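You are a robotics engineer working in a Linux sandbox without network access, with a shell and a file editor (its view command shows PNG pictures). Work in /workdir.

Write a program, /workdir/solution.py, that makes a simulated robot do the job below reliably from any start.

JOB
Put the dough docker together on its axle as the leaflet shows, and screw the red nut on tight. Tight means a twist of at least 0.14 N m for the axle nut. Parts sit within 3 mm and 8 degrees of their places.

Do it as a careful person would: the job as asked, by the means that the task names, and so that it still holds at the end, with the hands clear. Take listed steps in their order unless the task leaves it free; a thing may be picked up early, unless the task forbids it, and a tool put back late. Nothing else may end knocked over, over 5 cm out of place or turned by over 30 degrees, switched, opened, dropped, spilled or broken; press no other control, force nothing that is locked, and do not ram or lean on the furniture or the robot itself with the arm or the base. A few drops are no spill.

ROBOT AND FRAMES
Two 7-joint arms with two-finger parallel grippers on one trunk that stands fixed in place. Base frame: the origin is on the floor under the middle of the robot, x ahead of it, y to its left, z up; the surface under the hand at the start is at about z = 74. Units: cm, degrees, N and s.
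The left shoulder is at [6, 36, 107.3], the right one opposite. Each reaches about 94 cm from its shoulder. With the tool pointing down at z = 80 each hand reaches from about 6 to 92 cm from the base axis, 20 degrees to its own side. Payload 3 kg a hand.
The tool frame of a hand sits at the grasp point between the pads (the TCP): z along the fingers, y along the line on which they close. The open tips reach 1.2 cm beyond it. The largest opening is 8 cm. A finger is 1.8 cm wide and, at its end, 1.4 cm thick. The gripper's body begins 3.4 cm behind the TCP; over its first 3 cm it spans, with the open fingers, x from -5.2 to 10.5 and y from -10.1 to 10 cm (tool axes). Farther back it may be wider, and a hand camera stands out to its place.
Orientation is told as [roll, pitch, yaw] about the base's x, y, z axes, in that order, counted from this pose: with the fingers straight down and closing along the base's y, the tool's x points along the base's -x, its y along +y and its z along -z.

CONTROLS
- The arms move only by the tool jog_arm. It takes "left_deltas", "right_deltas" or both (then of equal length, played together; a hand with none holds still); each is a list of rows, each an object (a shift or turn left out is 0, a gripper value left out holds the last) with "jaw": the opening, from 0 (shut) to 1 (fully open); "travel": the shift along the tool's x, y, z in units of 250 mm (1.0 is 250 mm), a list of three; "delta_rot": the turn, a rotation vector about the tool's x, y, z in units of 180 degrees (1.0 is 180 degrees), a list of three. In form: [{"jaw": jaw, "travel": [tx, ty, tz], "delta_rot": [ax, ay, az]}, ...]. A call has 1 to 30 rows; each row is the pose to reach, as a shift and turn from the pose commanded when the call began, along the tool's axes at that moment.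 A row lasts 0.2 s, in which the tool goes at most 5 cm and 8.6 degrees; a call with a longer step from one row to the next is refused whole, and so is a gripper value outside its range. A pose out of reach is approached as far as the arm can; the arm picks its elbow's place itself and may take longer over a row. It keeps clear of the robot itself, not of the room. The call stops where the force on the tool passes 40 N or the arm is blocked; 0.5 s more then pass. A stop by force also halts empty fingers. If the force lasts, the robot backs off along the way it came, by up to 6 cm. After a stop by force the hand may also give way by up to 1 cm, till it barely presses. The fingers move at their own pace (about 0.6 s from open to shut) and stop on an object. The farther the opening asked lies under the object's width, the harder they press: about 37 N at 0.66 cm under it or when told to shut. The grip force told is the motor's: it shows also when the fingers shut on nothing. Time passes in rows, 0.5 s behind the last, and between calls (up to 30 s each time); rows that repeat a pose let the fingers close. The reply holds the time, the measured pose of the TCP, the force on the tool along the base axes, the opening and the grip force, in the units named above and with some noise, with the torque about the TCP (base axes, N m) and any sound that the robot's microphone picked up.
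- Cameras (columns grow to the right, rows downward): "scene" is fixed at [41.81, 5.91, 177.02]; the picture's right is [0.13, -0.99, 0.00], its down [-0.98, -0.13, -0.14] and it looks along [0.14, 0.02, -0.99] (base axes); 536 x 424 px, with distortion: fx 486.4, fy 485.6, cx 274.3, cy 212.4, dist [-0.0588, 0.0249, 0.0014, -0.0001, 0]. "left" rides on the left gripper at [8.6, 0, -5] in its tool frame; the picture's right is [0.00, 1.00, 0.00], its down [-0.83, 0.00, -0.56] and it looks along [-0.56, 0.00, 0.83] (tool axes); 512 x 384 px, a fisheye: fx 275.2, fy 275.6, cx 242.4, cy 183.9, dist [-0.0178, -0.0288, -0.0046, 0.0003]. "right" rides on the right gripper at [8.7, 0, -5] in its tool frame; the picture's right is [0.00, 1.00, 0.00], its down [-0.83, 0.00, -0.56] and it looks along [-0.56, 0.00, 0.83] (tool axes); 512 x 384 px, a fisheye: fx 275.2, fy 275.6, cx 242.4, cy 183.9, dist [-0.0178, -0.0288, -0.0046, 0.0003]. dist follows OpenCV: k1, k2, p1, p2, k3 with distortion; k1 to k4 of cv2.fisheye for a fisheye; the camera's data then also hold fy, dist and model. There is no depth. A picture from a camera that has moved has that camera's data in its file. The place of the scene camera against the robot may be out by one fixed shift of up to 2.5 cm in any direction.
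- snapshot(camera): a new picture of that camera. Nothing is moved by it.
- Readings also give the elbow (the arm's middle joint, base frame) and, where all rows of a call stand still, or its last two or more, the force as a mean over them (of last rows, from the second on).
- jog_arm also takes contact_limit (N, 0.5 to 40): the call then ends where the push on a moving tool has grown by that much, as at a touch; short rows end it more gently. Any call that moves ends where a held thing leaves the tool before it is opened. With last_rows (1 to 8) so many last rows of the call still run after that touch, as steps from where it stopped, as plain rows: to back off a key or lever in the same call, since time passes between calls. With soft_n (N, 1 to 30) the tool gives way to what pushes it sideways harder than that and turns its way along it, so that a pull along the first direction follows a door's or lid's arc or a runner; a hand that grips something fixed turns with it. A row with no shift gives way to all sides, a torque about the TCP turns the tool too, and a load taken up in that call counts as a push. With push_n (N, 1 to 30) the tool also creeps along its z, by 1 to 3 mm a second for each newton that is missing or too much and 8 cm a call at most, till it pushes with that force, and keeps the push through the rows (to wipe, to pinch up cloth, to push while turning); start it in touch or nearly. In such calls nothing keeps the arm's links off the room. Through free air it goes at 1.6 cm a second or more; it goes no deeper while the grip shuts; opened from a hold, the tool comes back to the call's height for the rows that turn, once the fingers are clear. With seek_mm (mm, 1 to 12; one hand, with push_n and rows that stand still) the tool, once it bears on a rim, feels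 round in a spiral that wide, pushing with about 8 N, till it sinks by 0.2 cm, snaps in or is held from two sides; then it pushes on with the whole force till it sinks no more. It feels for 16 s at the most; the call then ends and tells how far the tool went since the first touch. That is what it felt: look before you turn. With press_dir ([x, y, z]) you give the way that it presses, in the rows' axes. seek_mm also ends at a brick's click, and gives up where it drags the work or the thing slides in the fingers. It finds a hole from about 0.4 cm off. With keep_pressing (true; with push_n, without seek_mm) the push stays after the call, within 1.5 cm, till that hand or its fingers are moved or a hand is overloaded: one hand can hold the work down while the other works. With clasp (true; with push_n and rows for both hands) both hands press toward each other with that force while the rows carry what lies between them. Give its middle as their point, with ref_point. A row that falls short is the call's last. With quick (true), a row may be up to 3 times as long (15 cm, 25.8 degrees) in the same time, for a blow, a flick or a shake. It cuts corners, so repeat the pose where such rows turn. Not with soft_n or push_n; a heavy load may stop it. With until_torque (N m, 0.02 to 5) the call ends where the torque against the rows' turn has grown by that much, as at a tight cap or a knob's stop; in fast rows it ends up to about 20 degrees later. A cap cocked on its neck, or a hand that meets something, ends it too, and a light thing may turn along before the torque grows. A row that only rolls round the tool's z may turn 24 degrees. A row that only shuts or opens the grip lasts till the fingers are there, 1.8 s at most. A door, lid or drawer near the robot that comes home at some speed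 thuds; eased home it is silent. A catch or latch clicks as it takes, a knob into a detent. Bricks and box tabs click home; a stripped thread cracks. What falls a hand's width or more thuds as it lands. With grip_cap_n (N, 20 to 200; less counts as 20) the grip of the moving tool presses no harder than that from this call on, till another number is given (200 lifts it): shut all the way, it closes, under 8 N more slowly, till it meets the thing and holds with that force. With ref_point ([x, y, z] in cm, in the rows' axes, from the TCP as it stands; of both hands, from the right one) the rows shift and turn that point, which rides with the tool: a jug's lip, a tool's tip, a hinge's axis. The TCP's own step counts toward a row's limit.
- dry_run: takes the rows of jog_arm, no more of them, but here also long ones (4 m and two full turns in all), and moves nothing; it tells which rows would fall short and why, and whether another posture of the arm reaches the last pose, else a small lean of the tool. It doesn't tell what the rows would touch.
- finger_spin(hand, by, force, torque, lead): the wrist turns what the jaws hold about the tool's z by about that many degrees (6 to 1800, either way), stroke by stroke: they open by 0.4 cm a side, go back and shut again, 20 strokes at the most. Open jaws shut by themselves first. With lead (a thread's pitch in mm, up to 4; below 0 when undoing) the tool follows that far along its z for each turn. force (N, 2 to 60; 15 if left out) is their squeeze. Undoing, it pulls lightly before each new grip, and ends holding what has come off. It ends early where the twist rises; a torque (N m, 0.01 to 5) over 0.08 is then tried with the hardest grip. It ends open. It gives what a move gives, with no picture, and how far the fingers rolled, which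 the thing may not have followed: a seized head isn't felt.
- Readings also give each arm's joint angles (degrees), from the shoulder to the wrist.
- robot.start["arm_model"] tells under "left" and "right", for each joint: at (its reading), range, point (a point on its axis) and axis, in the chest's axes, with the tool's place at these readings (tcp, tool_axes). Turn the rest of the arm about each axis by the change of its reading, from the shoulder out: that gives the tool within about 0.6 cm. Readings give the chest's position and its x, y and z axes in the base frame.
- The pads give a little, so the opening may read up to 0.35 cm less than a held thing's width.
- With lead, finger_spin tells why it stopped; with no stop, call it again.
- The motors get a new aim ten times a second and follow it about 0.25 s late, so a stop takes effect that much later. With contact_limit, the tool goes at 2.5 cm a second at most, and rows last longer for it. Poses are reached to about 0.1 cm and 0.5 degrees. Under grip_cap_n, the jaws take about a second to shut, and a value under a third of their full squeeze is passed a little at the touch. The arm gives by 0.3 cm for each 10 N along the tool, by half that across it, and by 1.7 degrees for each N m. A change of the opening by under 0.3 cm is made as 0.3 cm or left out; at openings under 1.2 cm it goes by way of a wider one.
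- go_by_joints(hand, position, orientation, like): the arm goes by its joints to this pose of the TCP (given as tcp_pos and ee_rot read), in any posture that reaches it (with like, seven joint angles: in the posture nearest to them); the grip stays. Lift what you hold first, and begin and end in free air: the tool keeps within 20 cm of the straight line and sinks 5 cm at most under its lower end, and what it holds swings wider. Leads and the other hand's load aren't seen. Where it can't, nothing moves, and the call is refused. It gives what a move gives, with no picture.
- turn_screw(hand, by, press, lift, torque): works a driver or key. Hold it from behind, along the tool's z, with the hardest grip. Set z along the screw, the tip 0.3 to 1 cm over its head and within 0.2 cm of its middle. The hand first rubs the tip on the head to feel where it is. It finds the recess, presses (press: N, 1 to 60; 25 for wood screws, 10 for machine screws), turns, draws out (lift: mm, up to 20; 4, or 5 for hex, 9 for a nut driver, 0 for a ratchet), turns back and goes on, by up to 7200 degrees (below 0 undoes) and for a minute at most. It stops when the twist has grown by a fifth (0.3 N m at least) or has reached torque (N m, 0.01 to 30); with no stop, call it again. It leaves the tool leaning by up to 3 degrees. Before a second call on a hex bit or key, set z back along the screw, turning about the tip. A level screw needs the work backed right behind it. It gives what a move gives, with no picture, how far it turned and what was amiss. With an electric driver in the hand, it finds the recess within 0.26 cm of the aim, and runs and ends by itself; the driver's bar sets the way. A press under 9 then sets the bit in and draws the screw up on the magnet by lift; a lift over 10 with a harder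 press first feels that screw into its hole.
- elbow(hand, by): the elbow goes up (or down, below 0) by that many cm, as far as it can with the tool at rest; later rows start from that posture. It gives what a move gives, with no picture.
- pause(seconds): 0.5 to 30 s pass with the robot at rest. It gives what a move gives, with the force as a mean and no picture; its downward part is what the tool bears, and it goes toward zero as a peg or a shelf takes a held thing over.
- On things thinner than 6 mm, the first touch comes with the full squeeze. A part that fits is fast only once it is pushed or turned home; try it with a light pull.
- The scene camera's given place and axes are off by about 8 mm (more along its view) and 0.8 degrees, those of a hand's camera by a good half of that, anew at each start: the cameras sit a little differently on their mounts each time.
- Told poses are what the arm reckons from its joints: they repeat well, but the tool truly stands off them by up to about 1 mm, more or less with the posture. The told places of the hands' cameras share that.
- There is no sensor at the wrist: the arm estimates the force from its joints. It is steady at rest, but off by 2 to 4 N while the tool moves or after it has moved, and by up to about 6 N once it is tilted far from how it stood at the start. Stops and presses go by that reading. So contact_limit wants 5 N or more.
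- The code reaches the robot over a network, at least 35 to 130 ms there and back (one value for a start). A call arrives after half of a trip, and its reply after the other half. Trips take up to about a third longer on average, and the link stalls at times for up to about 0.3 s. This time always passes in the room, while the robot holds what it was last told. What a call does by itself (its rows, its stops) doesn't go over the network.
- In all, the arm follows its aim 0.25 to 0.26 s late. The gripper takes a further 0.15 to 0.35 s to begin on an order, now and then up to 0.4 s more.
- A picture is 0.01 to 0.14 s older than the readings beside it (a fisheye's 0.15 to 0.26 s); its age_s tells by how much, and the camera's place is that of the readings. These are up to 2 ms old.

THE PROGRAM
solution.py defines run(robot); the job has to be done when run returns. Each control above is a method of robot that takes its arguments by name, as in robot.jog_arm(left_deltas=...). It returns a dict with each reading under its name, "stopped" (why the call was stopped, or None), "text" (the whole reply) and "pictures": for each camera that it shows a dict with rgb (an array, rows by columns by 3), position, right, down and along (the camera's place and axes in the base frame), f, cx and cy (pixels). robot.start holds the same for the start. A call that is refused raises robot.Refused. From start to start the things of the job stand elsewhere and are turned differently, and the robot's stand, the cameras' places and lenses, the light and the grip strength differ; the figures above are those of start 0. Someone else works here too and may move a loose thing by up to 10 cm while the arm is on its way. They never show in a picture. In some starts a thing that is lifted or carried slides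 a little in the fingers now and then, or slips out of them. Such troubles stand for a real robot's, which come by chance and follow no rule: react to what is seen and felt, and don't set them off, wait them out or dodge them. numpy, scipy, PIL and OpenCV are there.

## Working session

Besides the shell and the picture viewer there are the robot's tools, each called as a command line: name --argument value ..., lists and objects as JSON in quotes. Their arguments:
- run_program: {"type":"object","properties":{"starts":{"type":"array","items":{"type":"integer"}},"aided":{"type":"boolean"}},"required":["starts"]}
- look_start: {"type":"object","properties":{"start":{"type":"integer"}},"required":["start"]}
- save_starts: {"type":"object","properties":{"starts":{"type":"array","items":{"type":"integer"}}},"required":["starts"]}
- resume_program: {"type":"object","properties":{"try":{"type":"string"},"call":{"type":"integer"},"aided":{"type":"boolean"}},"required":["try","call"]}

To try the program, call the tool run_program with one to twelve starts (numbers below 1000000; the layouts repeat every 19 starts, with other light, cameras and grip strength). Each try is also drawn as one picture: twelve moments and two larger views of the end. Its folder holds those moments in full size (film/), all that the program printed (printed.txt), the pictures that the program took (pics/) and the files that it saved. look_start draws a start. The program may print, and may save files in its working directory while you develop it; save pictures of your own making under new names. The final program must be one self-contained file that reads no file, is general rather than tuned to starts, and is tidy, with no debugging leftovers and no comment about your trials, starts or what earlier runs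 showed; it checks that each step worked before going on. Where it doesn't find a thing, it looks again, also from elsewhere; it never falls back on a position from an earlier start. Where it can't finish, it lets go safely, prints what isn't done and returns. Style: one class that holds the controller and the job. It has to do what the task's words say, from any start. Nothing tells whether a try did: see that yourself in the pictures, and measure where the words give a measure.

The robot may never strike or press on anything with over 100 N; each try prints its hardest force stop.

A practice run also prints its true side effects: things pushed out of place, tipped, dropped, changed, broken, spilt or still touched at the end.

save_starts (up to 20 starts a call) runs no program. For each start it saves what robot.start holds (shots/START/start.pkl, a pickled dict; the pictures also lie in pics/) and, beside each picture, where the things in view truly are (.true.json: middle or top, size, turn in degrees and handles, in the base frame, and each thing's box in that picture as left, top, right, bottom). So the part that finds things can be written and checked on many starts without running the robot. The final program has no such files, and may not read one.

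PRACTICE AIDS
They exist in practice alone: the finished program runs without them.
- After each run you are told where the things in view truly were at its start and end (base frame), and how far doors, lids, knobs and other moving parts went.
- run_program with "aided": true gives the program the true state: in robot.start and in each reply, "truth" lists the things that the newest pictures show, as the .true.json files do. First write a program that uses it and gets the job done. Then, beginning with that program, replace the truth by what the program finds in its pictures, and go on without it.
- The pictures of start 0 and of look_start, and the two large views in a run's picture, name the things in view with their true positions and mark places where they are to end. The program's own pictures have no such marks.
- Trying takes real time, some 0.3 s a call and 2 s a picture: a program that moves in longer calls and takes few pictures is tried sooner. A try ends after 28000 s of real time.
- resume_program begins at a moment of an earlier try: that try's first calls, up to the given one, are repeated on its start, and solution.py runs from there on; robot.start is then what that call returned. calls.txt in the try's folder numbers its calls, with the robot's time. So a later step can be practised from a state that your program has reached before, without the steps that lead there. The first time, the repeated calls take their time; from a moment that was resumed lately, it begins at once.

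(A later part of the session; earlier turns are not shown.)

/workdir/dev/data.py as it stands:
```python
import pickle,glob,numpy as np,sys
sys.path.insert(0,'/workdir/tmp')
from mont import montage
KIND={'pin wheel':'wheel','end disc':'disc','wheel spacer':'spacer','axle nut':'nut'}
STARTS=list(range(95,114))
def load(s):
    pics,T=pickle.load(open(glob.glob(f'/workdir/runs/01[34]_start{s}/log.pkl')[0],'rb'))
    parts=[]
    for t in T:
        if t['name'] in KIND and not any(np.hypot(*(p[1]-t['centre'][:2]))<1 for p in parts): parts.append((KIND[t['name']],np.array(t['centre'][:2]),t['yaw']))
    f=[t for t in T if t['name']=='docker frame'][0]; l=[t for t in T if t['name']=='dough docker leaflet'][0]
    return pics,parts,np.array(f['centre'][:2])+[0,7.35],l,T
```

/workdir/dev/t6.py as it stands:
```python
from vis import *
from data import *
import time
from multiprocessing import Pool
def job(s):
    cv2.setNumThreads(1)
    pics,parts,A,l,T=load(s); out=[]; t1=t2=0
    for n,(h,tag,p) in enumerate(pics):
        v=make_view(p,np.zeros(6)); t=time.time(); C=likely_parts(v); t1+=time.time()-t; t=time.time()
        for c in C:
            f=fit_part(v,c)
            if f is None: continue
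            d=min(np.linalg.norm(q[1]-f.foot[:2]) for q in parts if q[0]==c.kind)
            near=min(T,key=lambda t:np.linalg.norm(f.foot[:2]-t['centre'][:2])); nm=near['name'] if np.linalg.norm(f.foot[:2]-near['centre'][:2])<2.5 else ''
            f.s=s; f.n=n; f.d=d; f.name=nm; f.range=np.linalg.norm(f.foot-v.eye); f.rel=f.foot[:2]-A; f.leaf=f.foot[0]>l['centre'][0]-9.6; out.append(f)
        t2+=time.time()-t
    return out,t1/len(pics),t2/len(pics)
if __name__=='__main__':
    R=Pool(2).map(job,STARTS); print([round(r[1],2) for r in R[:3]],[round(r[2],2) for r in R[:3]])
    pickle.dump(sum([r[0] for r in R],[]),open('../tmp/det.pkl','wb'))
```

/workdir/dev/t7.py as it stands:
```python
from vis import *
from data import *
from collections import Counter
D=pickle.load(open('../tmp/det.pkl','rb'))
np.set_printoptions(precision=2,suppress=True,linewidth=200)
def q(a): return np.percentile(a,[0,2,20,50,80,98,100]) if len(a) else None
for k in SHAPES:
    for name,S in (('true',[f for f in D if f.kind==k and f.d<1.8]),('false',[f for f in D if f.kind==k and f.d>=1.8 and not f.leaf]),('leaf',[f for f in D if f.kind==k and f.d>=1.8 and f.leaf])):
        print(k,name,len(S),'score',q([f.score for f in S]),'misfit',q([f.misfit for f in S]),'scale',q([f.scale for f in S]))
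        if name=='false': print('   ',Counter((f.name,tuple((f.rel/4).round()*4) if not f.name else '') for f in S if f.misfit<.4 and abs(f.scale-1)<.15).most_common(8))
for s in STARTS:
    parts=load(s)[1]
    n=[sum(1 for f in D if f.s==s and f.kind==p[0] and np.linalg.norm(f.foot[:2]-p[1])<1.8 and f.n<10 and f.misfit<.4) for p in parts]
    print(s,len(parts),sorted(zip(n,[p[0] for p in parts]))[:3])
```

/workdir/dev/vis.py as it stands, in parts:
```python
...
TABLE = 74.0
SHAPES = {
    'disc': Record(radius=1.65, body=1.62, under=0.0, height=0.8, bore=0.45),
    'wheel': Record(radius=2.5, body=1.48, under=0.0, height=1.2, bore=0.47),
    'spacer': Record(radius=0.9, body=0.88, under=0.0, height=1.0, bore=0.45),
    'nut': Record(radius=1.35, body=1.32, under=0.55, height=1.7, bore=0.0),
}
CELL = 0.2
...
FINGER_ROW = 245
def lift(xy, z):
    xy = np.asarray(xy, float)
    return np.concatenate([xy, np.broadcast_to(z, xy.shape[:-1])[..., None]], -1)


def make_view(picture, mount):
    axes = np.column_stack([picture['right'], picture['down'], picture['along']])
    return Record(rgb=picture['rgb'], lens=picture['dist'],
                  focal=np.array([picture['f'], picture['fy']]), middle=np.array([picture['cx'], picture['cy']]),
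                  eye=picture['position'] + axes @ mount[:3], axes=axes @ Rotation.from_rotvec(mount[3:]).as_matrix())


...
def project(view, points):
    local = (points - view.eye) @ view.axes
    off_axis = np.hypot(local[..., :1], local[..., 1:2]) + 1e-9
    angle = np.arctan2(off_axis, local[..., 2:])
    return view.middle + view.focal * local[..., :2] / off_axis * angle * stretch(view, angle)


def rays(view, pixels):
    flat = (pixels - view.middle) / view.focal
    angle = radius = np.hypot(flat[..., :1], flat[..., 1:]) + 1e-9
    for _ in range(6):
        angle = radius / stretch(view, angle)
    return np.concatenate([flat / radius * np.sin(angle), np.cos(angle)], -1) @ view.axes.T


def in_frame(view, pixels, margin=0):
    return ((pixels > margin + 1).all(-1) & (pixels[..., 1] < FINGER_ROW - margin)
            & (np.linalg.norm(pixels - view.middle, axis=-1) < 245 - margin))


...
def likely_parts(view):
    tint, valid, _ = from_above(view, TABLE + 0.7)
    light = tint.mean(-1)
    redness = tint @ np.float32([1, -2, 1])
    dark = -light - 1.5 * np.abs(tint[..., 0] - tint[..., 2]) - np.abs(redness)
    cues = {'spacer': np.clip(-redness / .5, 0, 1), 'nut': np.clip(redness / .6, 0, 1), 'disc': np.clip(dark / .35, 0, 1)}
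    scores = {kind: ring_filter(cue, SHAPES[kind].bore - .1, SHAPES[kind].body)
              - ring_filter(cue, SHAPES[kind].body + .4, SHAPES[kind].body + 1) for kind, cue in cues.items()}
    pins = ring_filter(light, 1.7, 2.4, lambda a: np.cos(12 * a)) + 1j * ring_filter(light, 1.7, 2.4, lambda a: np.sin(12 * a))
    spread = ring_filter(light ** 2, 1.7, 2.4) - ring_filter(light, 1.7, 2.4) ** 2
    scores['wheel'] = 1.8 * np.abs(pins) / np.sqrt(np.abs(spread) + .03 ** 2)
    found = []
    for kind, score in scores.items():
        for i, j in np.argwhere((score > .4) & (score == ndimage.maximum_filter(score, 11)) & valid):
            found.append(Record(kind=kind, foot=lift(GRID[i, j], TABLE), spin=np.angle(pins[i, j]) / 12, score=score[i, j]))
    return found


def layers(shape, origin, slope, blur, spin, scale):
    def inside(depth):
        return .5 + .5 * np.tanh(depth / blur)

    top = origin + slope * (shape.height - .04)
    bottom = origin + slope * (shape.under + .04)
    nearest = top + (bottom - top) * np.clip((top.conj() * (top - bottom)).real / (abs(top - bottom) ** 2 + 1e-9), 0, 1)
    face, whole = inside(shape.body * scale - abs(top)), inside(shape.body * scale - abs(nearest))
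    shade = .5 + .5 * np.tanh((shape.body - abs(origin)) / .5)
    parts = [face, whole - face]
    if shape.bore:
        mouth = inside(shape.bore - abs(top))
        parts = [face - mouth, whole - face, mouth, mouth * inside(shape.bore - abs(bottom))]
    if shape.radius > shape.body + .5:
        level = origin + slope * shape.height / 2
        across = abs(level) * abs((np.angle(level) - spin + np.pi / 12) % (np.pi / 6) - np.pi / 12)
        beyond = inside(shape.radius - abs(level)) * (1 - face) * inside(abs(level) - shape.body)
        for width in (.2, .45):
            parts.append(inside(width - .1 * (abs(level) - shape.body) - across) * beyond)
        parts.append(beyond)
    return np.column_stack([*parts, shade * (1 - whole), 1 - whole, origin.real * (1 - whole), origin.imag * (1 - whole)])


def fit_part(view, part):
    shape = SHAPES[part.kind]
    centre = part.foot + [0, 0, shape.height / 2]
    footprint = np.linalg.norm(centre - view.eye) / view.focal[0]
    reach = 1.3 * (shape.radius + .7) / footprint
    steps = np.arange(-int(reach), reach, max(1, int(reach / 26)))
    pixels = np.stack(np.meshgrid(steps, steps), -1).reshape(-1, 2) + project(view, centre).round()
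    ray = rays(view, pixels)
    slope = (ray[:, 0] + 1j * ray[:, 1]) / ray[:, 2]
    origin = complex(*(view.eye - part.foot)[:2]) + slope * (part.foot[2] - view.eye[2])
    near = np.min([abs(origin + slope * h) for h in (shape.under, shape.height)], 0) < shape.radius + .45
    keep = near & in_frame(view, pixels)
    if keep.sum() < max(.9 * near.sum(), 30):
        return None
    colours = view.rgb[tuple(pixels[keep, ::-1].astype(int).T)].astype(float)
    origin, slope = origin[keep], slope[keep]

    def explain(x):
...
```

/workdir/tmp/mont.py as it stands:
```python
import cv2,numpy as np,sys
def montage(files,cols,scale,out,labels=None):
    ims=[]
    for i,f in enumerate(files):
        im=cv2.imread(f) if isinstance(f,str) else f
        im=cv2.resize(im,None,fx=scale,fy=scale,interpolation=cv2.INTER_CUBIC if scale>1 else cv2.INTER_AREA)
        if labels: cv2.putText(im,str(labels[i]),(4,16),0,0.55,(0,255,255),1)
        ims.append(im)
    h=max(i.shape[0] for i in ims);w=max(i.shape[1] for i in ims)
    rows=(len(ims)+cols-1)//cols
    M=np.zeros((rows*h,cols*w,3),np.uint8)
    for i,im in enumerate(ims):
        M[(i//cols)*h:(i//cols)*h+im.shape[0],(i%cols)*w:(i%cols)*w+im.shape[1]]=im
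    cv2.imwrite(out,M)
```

```bash
cd /workdir/dev && python3 - <<'EOF'
from vis import *
from data import *
D=pickle.load(open('../tmp/det.pkl','rb'))
np.set_printoptions(precision=2,suppress=True,linewidth=200)
S=[f for f in D if f.kind=='disc' and f.name=='crank nut']; print(np.percentile([f.scale for f in S],[0,5,50,95,100]),np.percentile([f.misfit for f in S],[0,5,50,95,100]))
L=pickle.load(open('../runs/005_start0/log.pkl','rb')); print([l[0] for l in L][:14])
ims=[]
for tag,c,p,r in L:
    if any(tag.startswith(t) for t in('pre','grip','over')) and len(ims)<9 or (('11' in tag or 'nut' in tag) and any(tag.startswith(t) for t in('pre','grip','over'))):
        y0=150 if tag.startswith('pre') else 234
        ims.append(p['rgb'][y0:y0+150,150:350,::-1].copy())
print(len(ims))
montage(ims[:12],3,2.4,'../tmp/a.png')
EOF
```

```text
[0.74 0.82 0.88 0.95 0.98] [0.11 0.15 0.25 0.41 0.43]
['hover disc', 'pre disc', 'grip disc', 'over disc', 'on disc', 'after disc', 'hover wheel', 'pre wheel', 'grip wheel', 'over wheel', 'on wheel', 'after wheel', 'hover spacer', 'pre spacer']
12
```

View /workdir/tmp/a.png

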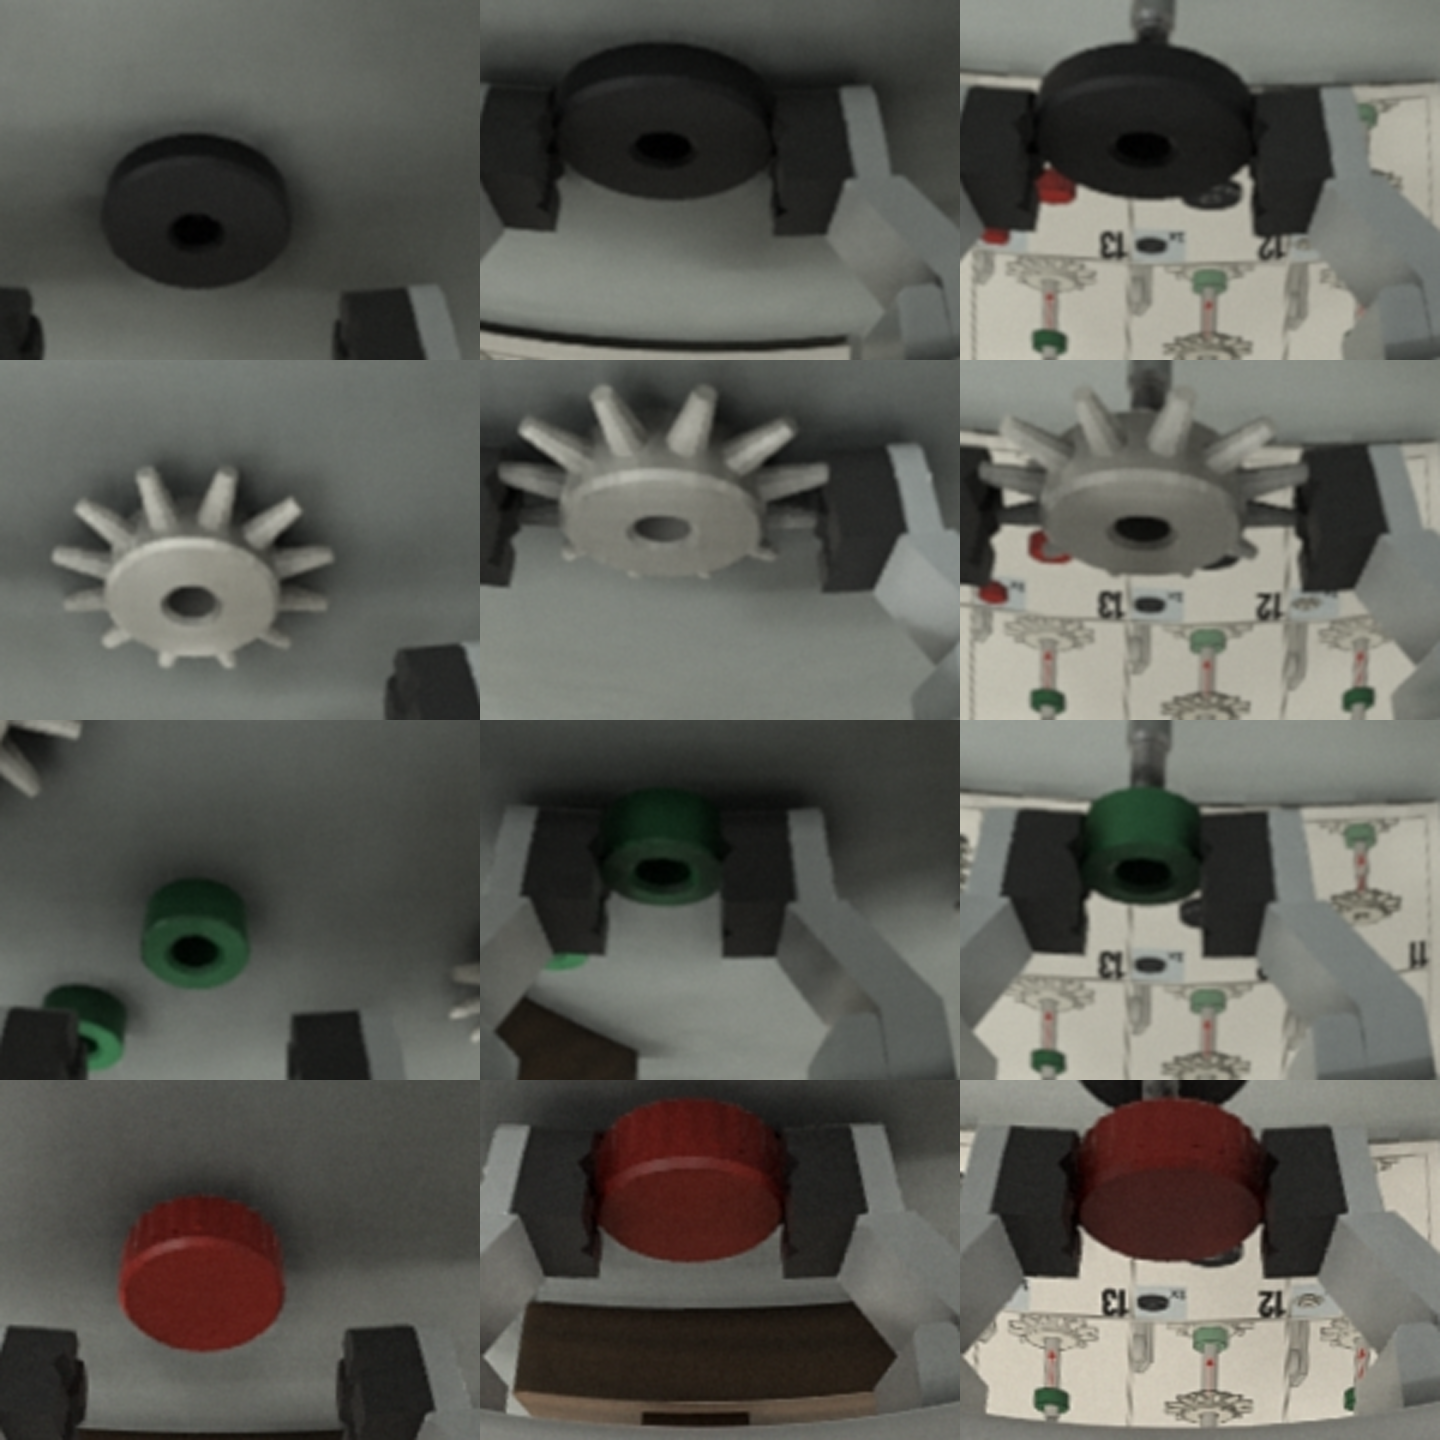

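```bash
cd /workdir/dev && python3 - <<'EOF'
s=open('vis.py').read()
s=s[:s.index('def layers(')]
s=s.replace('''SHAPES = {
    'disc': Record(radius=1.65, body=1.62, under=0.0, height=0.8, bore=0.45),
    'wheel': Record(radius=2.5, body=1.48, under=0.0, height=1.2, bore=0.47),
    'spacer': Record(radius=0.9, body=0.88, under=0.0, height=1.0, bore=0.45),
    'nut': Record(radius=1.35, body=1.32, under=0.55, height=1.7, bore=0.0),
}''','''SHAPES = {
    'disc': Record(radius=1.65, body=1.65, under=0.0, height=0.8, bore=0.45, channel=(1, 1, 1)),
    'wheel': Record(radius=2.5, body=1.48, under=0.0, height=1.2, bore=0.47, channel=(1, 1, 1)),
    'spacer': Record(radius=0.9, body=0.9, under=0.0, height=1.0, bore=0.45, channel=(-1, 1, 0)),
    'nut': Record(radius=1.35, body=1.35, under=0.55, height=1.7, bore=0.0, channel=(1, -1, 0)),
}''')
s=s.replace("score > .4","score > .55")
s+='''def layers(shape, origin, slope, blur, spin, scale):
    def inside(depth):
        return .5 + .5 * np.tanh(depth / blur)

    top = origin + slope * (shape.height - .04)
    bottom = origin + slope * (shape.under + .04)
    nearest = top + (bottom - top) * np.clip((top.conj() * (top - bottom)).real / (abs(top - bottom) ** 2 + 1e-9), 0, 1)
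    face, whole = inside(shape.body * scale - abs(top)), inside(shape.body * scale - abs(nearest))
    ground = 1 - whole
    result = [face, whole - face, ground, ground * origin.real, ground * origin.imag]
    if sum(shape.channel):
        result.append(ground * np.exp(-np.maximum(abs(origin) - shape.body, 0) / .6))
    if shape.bore:
        mouth = inside(shape.bore - abs(top))
        result += [mouth, mouth * inside(shape.bore - abs(bottom))]
    if shape.radius > shape.body:
        level = origin + slope * shape.height / 2
        across = abs(level) * abs((np.angle(level) - spin + np.pi / 12) % (np.pi / 6) - np.pi / 12)
        zone = inside(shape.radius - abs(level)) * inside(abs(level) - shape.body) * (1 - face)
        result += [zone * inside(.24 - .12 * (abs(level) - shape.body) - across), zone]
    return np.column_stack(result)


def fit_part(view, part):
    shape = SHAPES[part.kind]
    centre = part.foot + [0, 0, shape.height / 2]
    footprint = np.linalg.norm(centre - view.eye) / view.focal[0]
    reach = int(1.3 * (shape.radius + .7) / footprint)
    steps = np.arange(-reach, reach + 1, 1 + reach // 45)
    pixels = np.stack(np.meshgrid(steps, steps), -1).reshape(-1, 2) + project(view, centre).round()
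    ray = rays(view, pixels)
    slope = (ray[:, 0] + 1j * ray[:, 1]) / ray[:, 2]
    origin = complex(*(view.eye - part.foot)[:2]) + slope * (part.foot[2] - view.eye[2])
    near = np.min([abs(origin + slope * h) for h in (shape.under, shape.height)], 0) < shape.radius + .2 + 2 * footprint
    keep = near & in_frame(view, pixels)
    if keep.sum() < max(.9 * near.sum(), 30):
        return None
    seen = view.rgb[tuple(pixels[keep, ::-1].astype(int).T)] @ (shape.channel / view.white)
    origin, slope = origin[keep], slope[keep]

    def errors(x):
        model = layers(shape, origin - complex(*x[:2]), slope, 1.4 * footprint, part.spin + x[2], 1 + x[3])
        paint = np.linalg.solve(model.T @ model + 1e-3 * np.eye(model.shape[1]), model.T @ seen)
        return np.r_[(model @ paint - seen) / seen.std(), x[2:]]

    best = least_squares(errors, np.zeros(4), method='lm', xtol=1e-2, ftol=1e-3, max_nfev=60)
    return Record(kind=part.kind, foot=part.foot + [*best.x[:2], 0], spin=part.spin + best.x[2], scale=1 + best.x[3],
                  misfit=best.fun.std(), score=getattr(part, 'score', 0))
'''
s=s.replace("return Record(rgb=picture['rgb'], lens=picture['dist'],","return Record(rgb=picture['rgb'], white=np.median(picture['rgb'][10:FINGER_ROW:8, 100:400:8], (0, 1)) + 1, lens=picture['dist'],")
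open('vis.py','w').write(s)
EOF
export OMP_NUM_THREADS=1 OPENBLAS_NUM_THREADS=1; python3 t6.py; python3 t7.py | head -16 | cut -c1-260; python3 - <<'EOF'
from vis import *
from data import *
D=pickle.load(open('../tmp/det.pkl','rb'))
S=[f for f in D if f.kind=='disc' and f.name=='crank nut']; print(np.percentile([f.scale for f in S],[0,5,50,95,100]),np.percentile([f.misfit for f in S],[0,5,50,95,100]))
for k in SHAPES:
    for a,b in ((0,30),(30,42),(42,90)):
        S=[f for f in D if f.kind==k and f.d<1.8 and a<f.range<=b and f.misfit<.4]; print(k,a,len(S),np.percentile([f.scale for f in S],[2,50,98]).round(2),end=' | ')
    print()
EOF
```

```text
[0.19, 0.18, 0.19] [0.05, 0.05, 0.05]
disc true 290 score [0.57 0.69 0.81 0.88 0.92 0.96 0.99] misfit [0.08 0.12 0.17 0.21 0.26 0.57 0.83] scale [0.86 0.96 0.99 1.02 1.05 1.12 1.18]
disc false 335 score [0.55 0.55 0.58 0.64 0.79 0.88 0.9 ] misfit [0.11 0.15 0.26 0.45 0.6  0.75 0.81] scale [0.35 0.52 0.73 0.85 0.96 1.97 2.45]
    [(('crank nut', ''), 66), (('end disc', ''), 4), (('', (np.float64(0.0), np.float64(0.0))), 2), (('stone casing', ''), 1), (('', (np.float64(0.0), np.float64(20.0))), 1), (('', (np.float64(4.0), np.float64(-20.0))), 1), (('', (np.float64(0.0), np.float64(-
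disc leaf 170 score [0.55 0.55 0.58 0.69 0.82 0.91 0.95] misfit [0.22 0.27 0.44 0.53 0.64 0.84 0.9 ] scale [0.55 0.66 0.8  0.89 1.04 1.62 2.47]
wheel true 598 score [0.55 0.61 0.8  0.93 1.02 1.12 1.17] misfit [0.14 0.17 0.22 0.26 0.3  0.38 0.68] scale [0.9  0.96 0.99 1.   1.03 1.06 1.14]
wheel false 14 score [0.56 0.56 0.61 0.69 0.77 0.81 0.81] misfit [0.29 0.29 0.3  0.31 0.33 0.36 0.37] scale [0.95 0.95 0.96 1.   1.04 1.06 1.07]
    [(('pin wheel', ''), 13), (('', (np.float64(-8.0), np.float64(20.0))), 1)]
wheel leaf 0 score None misfit None scale None
spacer true 572 score [0.55 0.8  0.9  0.95 0.97 0.98 0.99] misfit [0.07 0.08 0.11 0.13 0.16 0.32 0.52] scale [0.55 0.96 1.   1.03 1.05 1.08 1.26]
spacer false 24 score [0.55 0.55 0.56 0.57 0.79 0.88 0.88] misfit [0.13 0.14 0.19 0.29 0.43 0.56 0.58] scale [1.01 1.02 1.08 1.24 1.37 1.45 1.46]
    [(('wheel spacer', ''), 6), (('', (np.float64(12.0), np.float64(-20.0))), 1)]
spacer leaf 31 score [0.56 0.56 0.61 0.65 0.75 0.87 0.91] misfit [0.18 0.19 0.27 0.31 0.38 0.45 0.46] scale [1.02 1.04 1.21 1.24 1.4  1.5  1.61]
nut true 152 score [0.62 0.74 0.86 0.94 0.97 0.99 0.99] misfit [0.05 0.05 0.06 0.07 0.1  0.13 0.2 ] scale [0.49 0.95 0.98 1.   1.02 1.05 1.08]
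nut false 1 score [0.75 0.75 0.75 0.75 0.75 0.75 0.75] misfit [0.08 0.08 0.08 0.08 0.08 0.08 0.08] scale [1.05 1.05 1.05 1.05 1.05 1.05 1.05]
    [(('axle nut', ''), 1)]
nut leaf 100 score [0.55 0.56 0.65 0.77 0.81 0.9  0.92] misfit [0.17 0.2  0.23 0.27 0.32 0.37 0.41] scale [0.47 0.48 0.58 0.73 0.87 0.94 1.  ]
[0.75896311 0.80131578 0.86171407 0.92296876 0.965325  ] [0.10681102 0.14999072 0.24983664 0.38005506 0.42478492]
disc 0 31 [0.93 1.02 1.11] | disc 30 135 [0.97 1.02 1.11] | disc 42 114 [0.96 1.02 1.12] | 
wheel 0 55 [0.97 1.01 1.04] | wheel 30 317 [0.96 1.01 1.06] | wheel 42 216 [0.94 1.   1.07] | 
spacer 0 65 [1.   1.05 1.07] | spacer 30 290 [0.98 1.03 1.09] | spacer 42 209 [0.86 1.01 1.07] | 
nut 0 26 [0.96 1.01 1.07] | nut 30 69 [0.96 1.   1.05] | nut 42 57 [0.79 0.99 1.02] | 
```

```bash
cd /workdir/dev && cat > vis2.py <<'EOF'
from vis import *


def sight(view):
    fits = [fit_part(view, guess) for guess in likely_parts(view)]
    return [fit for fit in fits if fit and fit.misfit < .38 and .93 < fit.scale < 1.15]


def group(sightings, gate):
    groups = []
    for sighting in sorted(sightings, key=lambda s: s.range):
        home = [g for g in groups if g[0].kind == sighting.kind and np.linalg.norm(g[0].foot - sighting.foot) < gate]
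        if home:
            home[0].append(sighting)
        else:
            groups.append([sighting])
    return groups


def adjust(groups, pictures):
    groups = [g for g in groups if len(g) > 1]
    which = np.array([i for i, g in enumerate(groups) for _ in g])
    flat = [s for g in groups for s in g]
    shot, pixel = np.array([s.shot for s in flat]), np.array([s.pixel for s in flat])
    level = np.array([TABLE + SHAPES[s.kind].height * .7 for s in flat])

    def errors(x):
        mounts = dict(zip(('left', 'right'), x[:12].reshape(2, 6)))
        points = lift(x[12:].reshape(-1, 2)[which], level)
        off = [project(place(view, mounts[view.hand]), points[shot == i]) - pixel[shot == i] for i, view in enumerate(pictures)]
        return np.r_[np.concatenate(off).ravel(), x[:12] / np.tile([2, 2, 2, .04, .04, .04], 2)]

    first = np.r_[np.zeros(12), np.ravel([g[0].foot[:2] for g in groups])]
    best = least_squares(errors, first, loss='soft_l1', f_scale=.3, x_scale='jac', ftol=1e-5)
    return dict(zip(('left', 'right'), best.x[:12].reshape(2, 6))), np.median(abs(best.fun))


def place(view, mount):
    return Record(**{**vars(view), 'eye': view.told_eye + view.told_axes @ mount[:3],
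                     'axes': view.told_axes @ Rotation.from_rotvec(mount[3:]).as_matrix()})


def on_level(view, pixel, z):
    ray = rays(view, pixel)
    return view.eye + ray * (z - view.eye[2]) / ray[2]
EOF
cat > t8.py <<'EOF'
from vis2 import *
from data import *
import time
from multiprocessing import Pool
np.set_printoptions(precision=2,suppress=True,linewidth=200)
def job(s):
    cv2.setNumThreads(1)
    pics,parts,A,l,T=load(s); V=[];S=[]
    for n,(h,tag,p) in enumerate(pics):
        v=make_view(p,np.zeros(6)); v.hand=h; v.told_eye=v.eye; v.told_axes=v.axes; V.append(v)
        for f in sight(v):
            f.shot=n; f.range=np.linalg.norm(f.foot-v.eye); f.pixel=project(v,f.foot+[0,0,SHAPES[f.kind].height*.7]); S.append(f)
    t=time.time()
    for gate in (1.8,.5):
        M,e=adjust(group(S,gate),V); V=[place(v,M[v.hand]) for v in V]
        for f in S: f.foot=lift(on_level(V[f.shot],f.pixel,TABLE+SHAPES[f.kind].height*.7)[:2],TABLE)
    G=group(S,.8); E=[]; extra=[]
    for g in G:
        c=np.median([f.foot[:2] for f in g],0); d=min([c-q[1] for q in parts if q[0]==g[0].kind],key=np.linalg.norm)
        if np.linalg.norm(d)<1: E.append(d)
        else: extra.append((g[0].kind,len(g),tuple((c-A).round().astype(int).tolist())))
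    E=np.array(E)
    print(s,len(E),'px',round(e,2),'bias',E.mean(0),'sd',E.std(0),'L',M['left'][:3],np.degrees(M['left'][3:]),extra,round(time.time()-t,1))
    return V,G
if __name__=='__main__':
    R=Pool(2).map(job,STARTS); pickle.dump(dict(zip(STARTS,R)),open('../tmp/cal.pkl','wb'))
EOF
export OMP_NUM_THREADS=1 OPENBLAS_NUM_THREADS=1; python3 t8.py | cut -c1-250
```

```text
95 12 px 0.09 bias [-0.11 -0.09] sd [0.03 0.03] L [-0.06  0.01  0.92] [-0.04  0.05 -0.11] [('disc', 1, (1, -42)), ('nut', 1, (27, -6)), ('spacer', 1, (41, 5))] 0.4
96 12 px 0.12 bias [ 0.07 -0.14] sd [0.05 0.03] L [ 0.    0.32 -0.58] [-0.35  0.52 -0.16] [('disc', 2, (7, -37))] 0.6
97 12 px 0.11 bias [ 0.07 -0.13] sd [0.04 0.03] L [-0.03 -0.3  -0.04] [0.03 0.04 0.07] [] 0.5
104 12 px 0.13 bias [ 0.03 -0.02] sd [0.03 0.03] L [-0.04  0.03  0.22] [ 0.07  0.28 -0.11] [] 0.4
105 12 px 0.14 bias [0.03 0.06] sd [0.03 0.03] L [ 0.29 -0.3   0.08] [ 0.24 -0.48  0.33] [] 0.4
106 12 px 0.11 bias [ 0.04 -0.05] sd [0.03 0.02] L [0.06 0.01 0.63] [-0.08  0.14 -0.15] [] 0.5
110 12 px 0.11 bias [-0.08 -0.05] sd [0.04 0.05] L [0.23 0.02 0.67] [-0.46  0.28 -0.29] [('disc', 1, (2, -15))] 0.5
111 13 px 0.12 bias [ 0.1  -0.16] sd [0.13 0.23] L [-0.5  -0.54  0.04] [-0.1  -0.5  -0.33] [('spacer', 1, (39, -18)), ('disc', 1, (41, -17)), ('spacer', 1, (39, 9))] 0.5
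112 12 px 0.13 bias [ 0.06 -0.05] sd [0.06 0.04] L [ 0.17 -0.24  0.  ] [-0.26 -0.05  0.31] [] 0.4
98 12 px 0.14 bias [ 0.06 -0.02] sd [0.04 0.04] L [ 0.16  0.35 -0.37] [-0.    0.39 -0.43] [('disc', 1, (1, 2))] 0.5
99 12 px 0.12 bias [0.12 0.02] sd [0.03 0.03] L [ 0.01 -0.17  0.28] [ 0.17 -0.03  0.24] [('nut', 1, (30, -9)), ('spacer', 1, (41, -21))] 0.3
100 12 px 0.11 bias [-0.06  0.02] sd [0.03 0.05] L [ 0.05  0.01 -0.3 ] [-0.33 -0.23 -0.14] [] 0.4
101 12 px 0.11 bias [-0.    0.04] sd [0.04 0.04] L [-0.28  0.21  0.39] [-0.35  0.26  0.11] [] 0.4
102 12 px 0.09 bias [-0.06 -0.05] sd [0.04 0.03] L [ 0.11 -0.53  0.05] [ 0.46 -0.3   0.01] [] 0.4
103 12 px 0.13 bias [-0.07 -0.01] sd [0.03 0.04] L [-0.25 -0.36  0.32] [-0.53  0.09 -0.05] [('spacer', 1, (43, 5))] 0.4
107 12 px 0.1 bias [0.04 0.04] sd [0.03 0.03] L [ 0.32 -0.64  0.98] [0.09 0.37 0.33] [('nut', 1, (30, -3))] 0.7
108 12 px 0.1 bias [ 0.05 -0.02] sd [0.02 0.04] L [-0.1   0.04 -0.01] [ 0.18  0.06 -0.19] [] 0.4
109 12 px 0.12 bias [-0.01 -0.03] sd [0.03 0.04] L [ 0.2  -0.08  0.5 ] [ 0.18 -0.14 -0.15] [] 0.3
113 12 px 0.14 bias [0.08 0.01] sd [0.03 0.04] L [-0.14 -0.29 -0.4 ] [-0.31 -0.32  0.02] [('disc', 1, (0, 2)), ('disc', 1, (1, -13))] 0.4
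```

```bash
cd /workdir/dev && cat > vis3.py <<'EOF'
from vis2 import *


def from_above(view, z):
    pixels = project(view, lift(GRID, z)).astype(np.float32)
    valid = in_frame(view, pixels) & (np.linalg.norm(GRID - view.eye[:2], axis=-1) < 1.6 * (view.eye[2] - z))
    image = cv2.remap(view.rgb, pixels, None, cv2.INTER_LINEAR)
    return np.log((image + np.float32(8)) / np.float32(view.white + 8)), valid


def consensus(views, z, cue):
    stack = []
    for view in views:
        tint, valid = from_above(view, z)
        stack.append(np.where(ndimage.binary_erosion(valid, iterations=4), cue(tint), np.inf))
    stack = np.sort(stack, 0)
    count = np.isfinite(stack).sum(0)
    return np.where(count > 1, np.take_along_axis(stack, count[None] // 3, 0)[0], 0)


def best_box(image, size, angles, margin):
    best = (-np.inf,)
    for angle in angles:
        turn = cv2.getRotationMatrix2D((image.shape[1] / 2, image.shape[0] / 2), -angle, 1)
        turned = cv2.warpAffine(image, turn, image.shape[::-1])
        inner = np.round(np.array(size) / CELL / 2).astype(int) * 2 + 1
        outer = inner + 2 * round(margin / CELL)
        score = 2 * cv2.boxFilter(turned, -1, inner.tolist(), normalize=False) - cv2.boxFilter(turned, -1, outer.tolist(), normalize=False)
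        _, top, _, at = cv2.minMaxLoc(score)
        if top > best[0]:
            best = top, (cv2.invertAffineTransform(turn) @ [*at, 1])[::-1] * CELL + CORNER, angle
    return best[0] / inner.prod(), best[1], best[2]


def warmth(tint):
    return np.clip((tint[..., 0] - tint[..., 2]) / .2, 0, 1)
EOF
cat > t9.py <<'EOF'
from vis3 import *
from data import *
import time
np.set_printoptions(precision=2,suppress=True,linewidth=200)
R=pickle.load(open('../tmp/cal.pkl','rb')); ims=[]; lab=[]
for s in STARTS:
    pics,parts,A,l,T=load(s); V=R[s][0][:10]; t=time.time()
    w=np.float32(consensus(V,TABLE+2.2,warmth))
    sc,c,a=best_box(w,(20,7),range(0,180,4),2); sc,c,a=best_box(w,(20,7),np.arange(a-3,a+3.1,1),2)
    e=np.float32(consensus(V,TABLE+.5,lambda t:np.clip((np.roll(t,-3,0)-np.roll(t,1,0)).mean(-1)/.2,0,1)))
    e2=e*(GRID[...,0]>c[0]+8)*(abs(GRID[...,1]-c[1])<40)
    s2,c2,a2=best_box(np.float32(e2),(42,.6),np.arange(-20,20.1,1),.4)
    print(s,'stand',round(sc,2),c-A,a,'leaflet',round(s2,2),c2-l['centre'][:2],a2,l['yaw'],l['size'],round(time.time()-t,1))
    if s in (95,97,100,106,110,112): ims.append(np.uint8(np.dstack([e,e,w])[::-1,::-1]*255)); lab.append(s)
montage(ims,3,.8,'../tmp/a.png',lab)
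EOF
export OMP_NUM_THREADS=1 OPENBLAS_NUM_THREADS=1; python3 t9.py | cut -c1-250
```

```text
95 stand 0.84 [-0.3  -6.65] 0.0 leaflet 0.53 [-9.95  0.25] -3.0 -93.0 [42.0, 19.3, 26.5] 1.2
96 stand 0.82 [-0.1  -6.65] 0.0 leaflet 0.54 [-9.8 -0.1] 0.0 -90.0 [42.0, 19.3, 26.5] 1.2
97 stand 0.87 [ 0.1  -6.55] 0.0 leaflet 0.66 [-9.7 -0.2] 0.0 -90.0 [42.0, 19.3, 26.5] 1.2
98 stand 0.84 [-0.1  -6.65] 0.0 leaflet 0.5 [-9.9  0. ] 0.0 -90.0 [42.0, 19.3, 26.5] 1.2
99 stand 0.84 [-0.1  -6.45] 0.0 leaflet 0.56 [-9.8  0.1] 0.0 -90.0 [42.0, 19.3, 26.5] 1.2
100 stand 0.8 [-0.1  -6.35] 0.0 leaflet 0.39 [-9.9 -0.2] 0.0 -89.0 [42.0, 19.3, 26.5] 1.2
101 stand 0.85 [-0.1  -6.45] 0.0 leaflet 0.48 [-9.73 -0.12] 1.0 -89.0 [42.0, 19.3, 26.5] 1.2
102 stand 0.87 [-0.3  -6.65] 0.0 leaflet 0.49 [-9.94 -0.3 ] 2.0 -88.0 [42.0, 19.3, 26.5] 1.3
103 stand 0.83 [-0.1  -6.55] 0.0 leaflet 0.49 [-10.    -0.23] 1.0 -89.0 [42.0, 19.3, 26.5] 1.3
104 stand 0.87 [-0.1  -6.65] 0.0 leaflet 0.57 [-9.9  0. ] 0.0 -90.0 [42.0, 19.3, 26.5] 1.4
105 stand 0.88 [ 0.1  -6.35] 0.0 leaflet 0.52 [-9.87  0.37] -1.0 -91.0 [42.0, 19.3, 26.5] 1.3
106 stand 0.86 [ 0.1  -6.55] 0.0 leaflet 0.51 [-9.9 -0.2] 0.0 -90.0 [42.0, 19.3, 26.5] 1.2
107 stand 0.85 [-0.1  -6.55] 0.0 leaflet 0.6 [-9.9  0. ] 0.0 -90.0 [42.0, 19.3, 26.5] 1.2
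108 stand 0.85 [ 0.1  -6.55] 0.0 leaflet 0.57 [-9.8 -0.1] 0.0 -90.0 [42.0, 19.3, 26.5] 1.2
109 stand 0.87 [-0.1  -6.65] 0.0 leaflet 0.46 [-9.9  0. ] 0.0 -90.0 [42.0, 19.3, 26.5] 1.2
110 stand 0.85 [-0.3  -6.55] 0.0 leaflet 0.51 [-9.8  -0.74] 5.0 -85.0 [42.0, 19.3, 26.5] 1.3
111 stand 0.84 [ 0.1  -6.55] 0.0 leaflet 0.57 [-9.66 -0.44] 2.0 -88.0 [42.0, 19.3, 26.5] 1.3
112 stand 0.87 [-0.1  -6.45] 0.0 leaflet 0.52 [-9.72  0.03] -1.0 -91.0 [42.0, 19.3, 26.5] 1.3
113 stand 0.83 [ 0.1  -6.45] 0.0 leaflet 0.54 [-9.7  0. ] 0.0 -90.0 [42.0, 19.3, 26.5] 1.3
```

View /workdir/tmp/a.png

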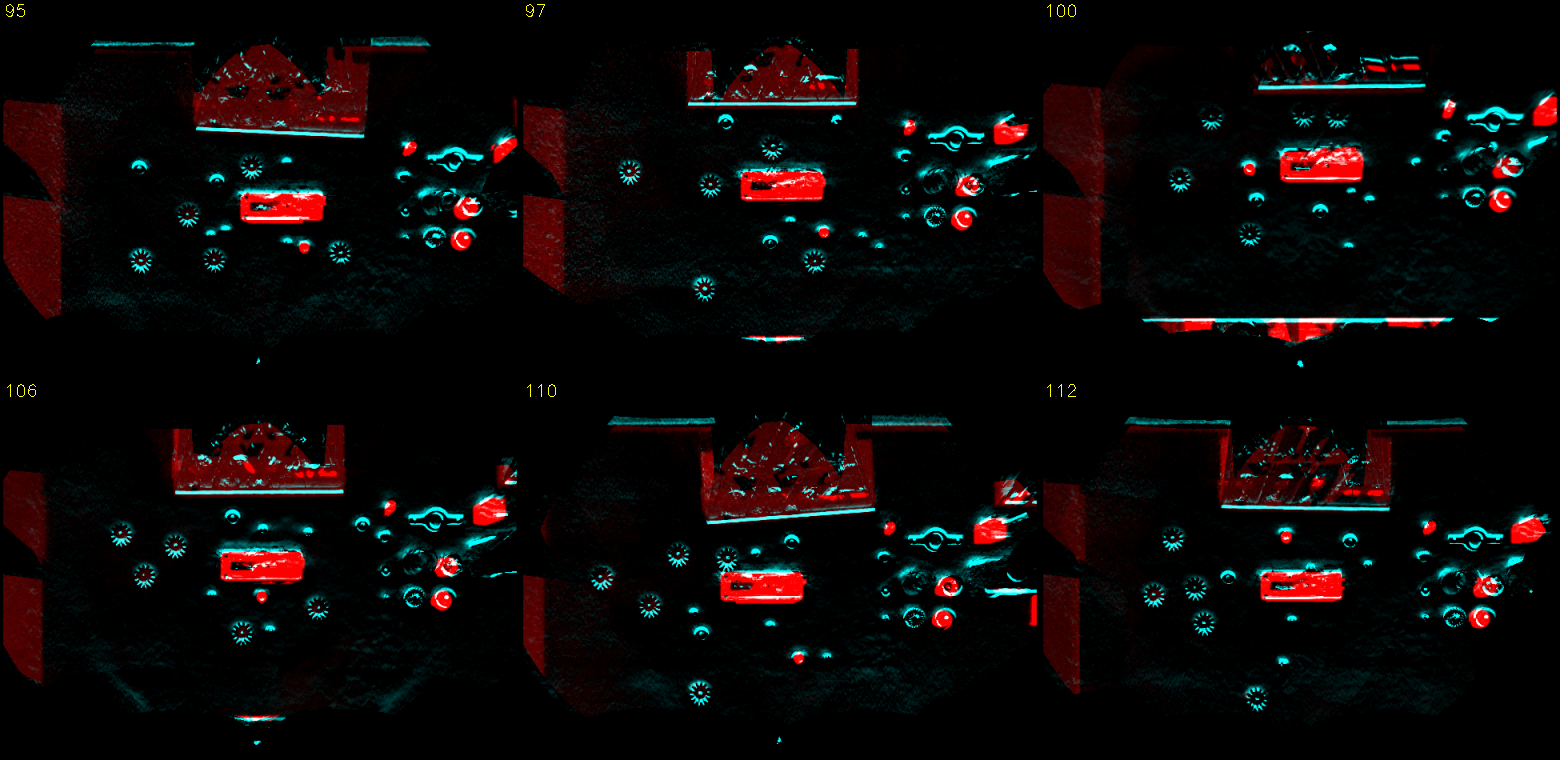

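```bash
cd /workdir/dev && cat > t10.py <<'EOF'
from vis3 import *
from data import *
np.set_printoptions(precision=2,suppress=True,linewidth=200)
R=pickle.load(open('../tmp/cal.pkl','rb'))
def shaft_profile(view,xy,low,high,radius=.39):
    toward=(xy-view.eye[:2])/np.linalg.norm(xy-view.eye[:2]); across=np.array([-toward[1],toward[0]])
    u=np.arange(-200,201)*.01
    px=project(view,lift(np.broadcast_to(xy+u[:,None]*across,(40,len(u),2)),np.linspace(low,high,40)[:,None])).astype(np.float32)
    strip=np.log(cv2.remap(np.float32(view.rgb),px,None,cv2.INTER_LINEAR)+8)
    edge=np.sqrt(np.linalg.norm(ndimage.gaussian_filter(strip,(1.5,4,0),order=(0,1,0)),axis=-1)).mean(0)
    return across,u,np.interp(u-radius,u,edge)+np.interp(u+radius,u,edge),strip
ims=[]
for s in STARTS:
    pics,parts,A,l,T=load(s); V,G=R[s]; V=V[10:]
    bias=np.median([min([f.foot[:2]-q[1] for q in parts],key=np.linalg.norm) for g in G for f in g if f.shot>=10],0)
    out=[]
    for low,high,rad in ((8,13.8,.39),(4,9,.39),(14.2,15.1,.29)):
        xy=A+[.4,-.3]
        for it in range(2):
            D=np.stack(np.meshgrid(*[np.arange(-120,121)*.01]*2),-1); P=[shaft_profile(v,xy,TABLE+low,TABLE+high,rad) for v in V]
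            sc=sum(np.interp(D@a,u,e) for a,u,e,_ in P); xy=xy+D.reshape(-1,2)[sc.argmax()]
        P=[shaft_profile(v,xy,TABLE+low,TABLE+high,rad) for v in V]
        out+=[xy-A-bias,np.array([u[150+e[150:251].argmax()] for a,u,e,_ in P]) if low==8 else '']
    print(s,*out)
    if s<101: ims+=[cv2.resize(np.uint8(np.exp(shaft_profile(v,xy,TABLE+3,TABLE+16.5)[3])-8)[::-1,100:301,::-1],(120,400)) for v in V]
montage(ims,12,1,'../tmp/a.png')
EOF
python3 t10.py
```

```text
95 [ 0.02 -0.01] [0.02 0.04 0.02 0.02] [ 0.02 -0.07]  [0.71 0.  ] 
96 [-0.03  0.02] [-0.03  0.08  0.01 -0.01] [-0.01 -0.03]  [ 0.01 -0.02] 
97 [-0.03  0.1 ] [0.03 0.01 0.01 0.03] [-0.02  0.07]  [0.09 0.13] 
98 [ 0.04 -0.02] [0.02 0.13 0.01 0.02] [ 0.03 -0.04]  [0.   0.04] 
99 [-0.01 -0.02] [0.01 0.12 0.01 0.01] [-0.01 -0.07]  [0.39 0.  ] 
100 [-0.02  0.05] [0.04 0.09 0.03 0.03] [-0.02  0.02]  [0.34 0.01] 
101 [-0.   -0.01] [0.03 0.03 0.02 0.03] [-0.   -0.07]  [0.07 0.06] 
102 [-0.01 -0.01] [0.04 0.08 0.01 0.04] [ 0.   -0.04]  [1.07 0.02] 
103 [0.03 0.11] [0.02 0.02 0.01 0.02] [0.02 0.05]  [-0.73  0.08] 
104 [ 0.03 -0.04] [0.01 0.02 0.01 0.02] [ 0.01 -0.1 ]  [ 0.92 -0.05] 
105 [-0.01  0.07] [0.02 0.05 0.03 0.07] [0.   0.11]  [0.44 0.08] 
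106 [0.02 0.1 ] [0.02 0.04 0.   0.02] [0.01 0.05]  [-0.66  0.1 ] 
107 [0.01 0.07] [0.   0.01 0.   0.02] [0.01 0.02]  [-0.62  0.07] 
108 [0.07 0.06] [0.04 0.14 0.02 0.05] [ 0.12 -0.03]  [0.03 0.08] 
109 [ 0.02 -0.05] [0.01 0.04 0.01 0.03] [ 0.04 -0.1 ]  [0.16 0.01] 
110 [-0.01  0.08] [0.02 0.08 0.02 0.02] [0.01 0.1 ]  [-0.55  0.15] 
111 [-0.03  0.12] [0.02 0.01 0.01 0.02] [-0.03  0.07]  [-0.65  0.07] 
112 [ 0.02 -0.02] [0.04 0.09 0.01 0.03] [ 0.03 -0.07]  [-0.86 -0.13] 
113 [ 0.03 -0.02] [0.   0.08 0.01 0.01] [ 0.05 -0.06]  [-0.53  0.05] 
```

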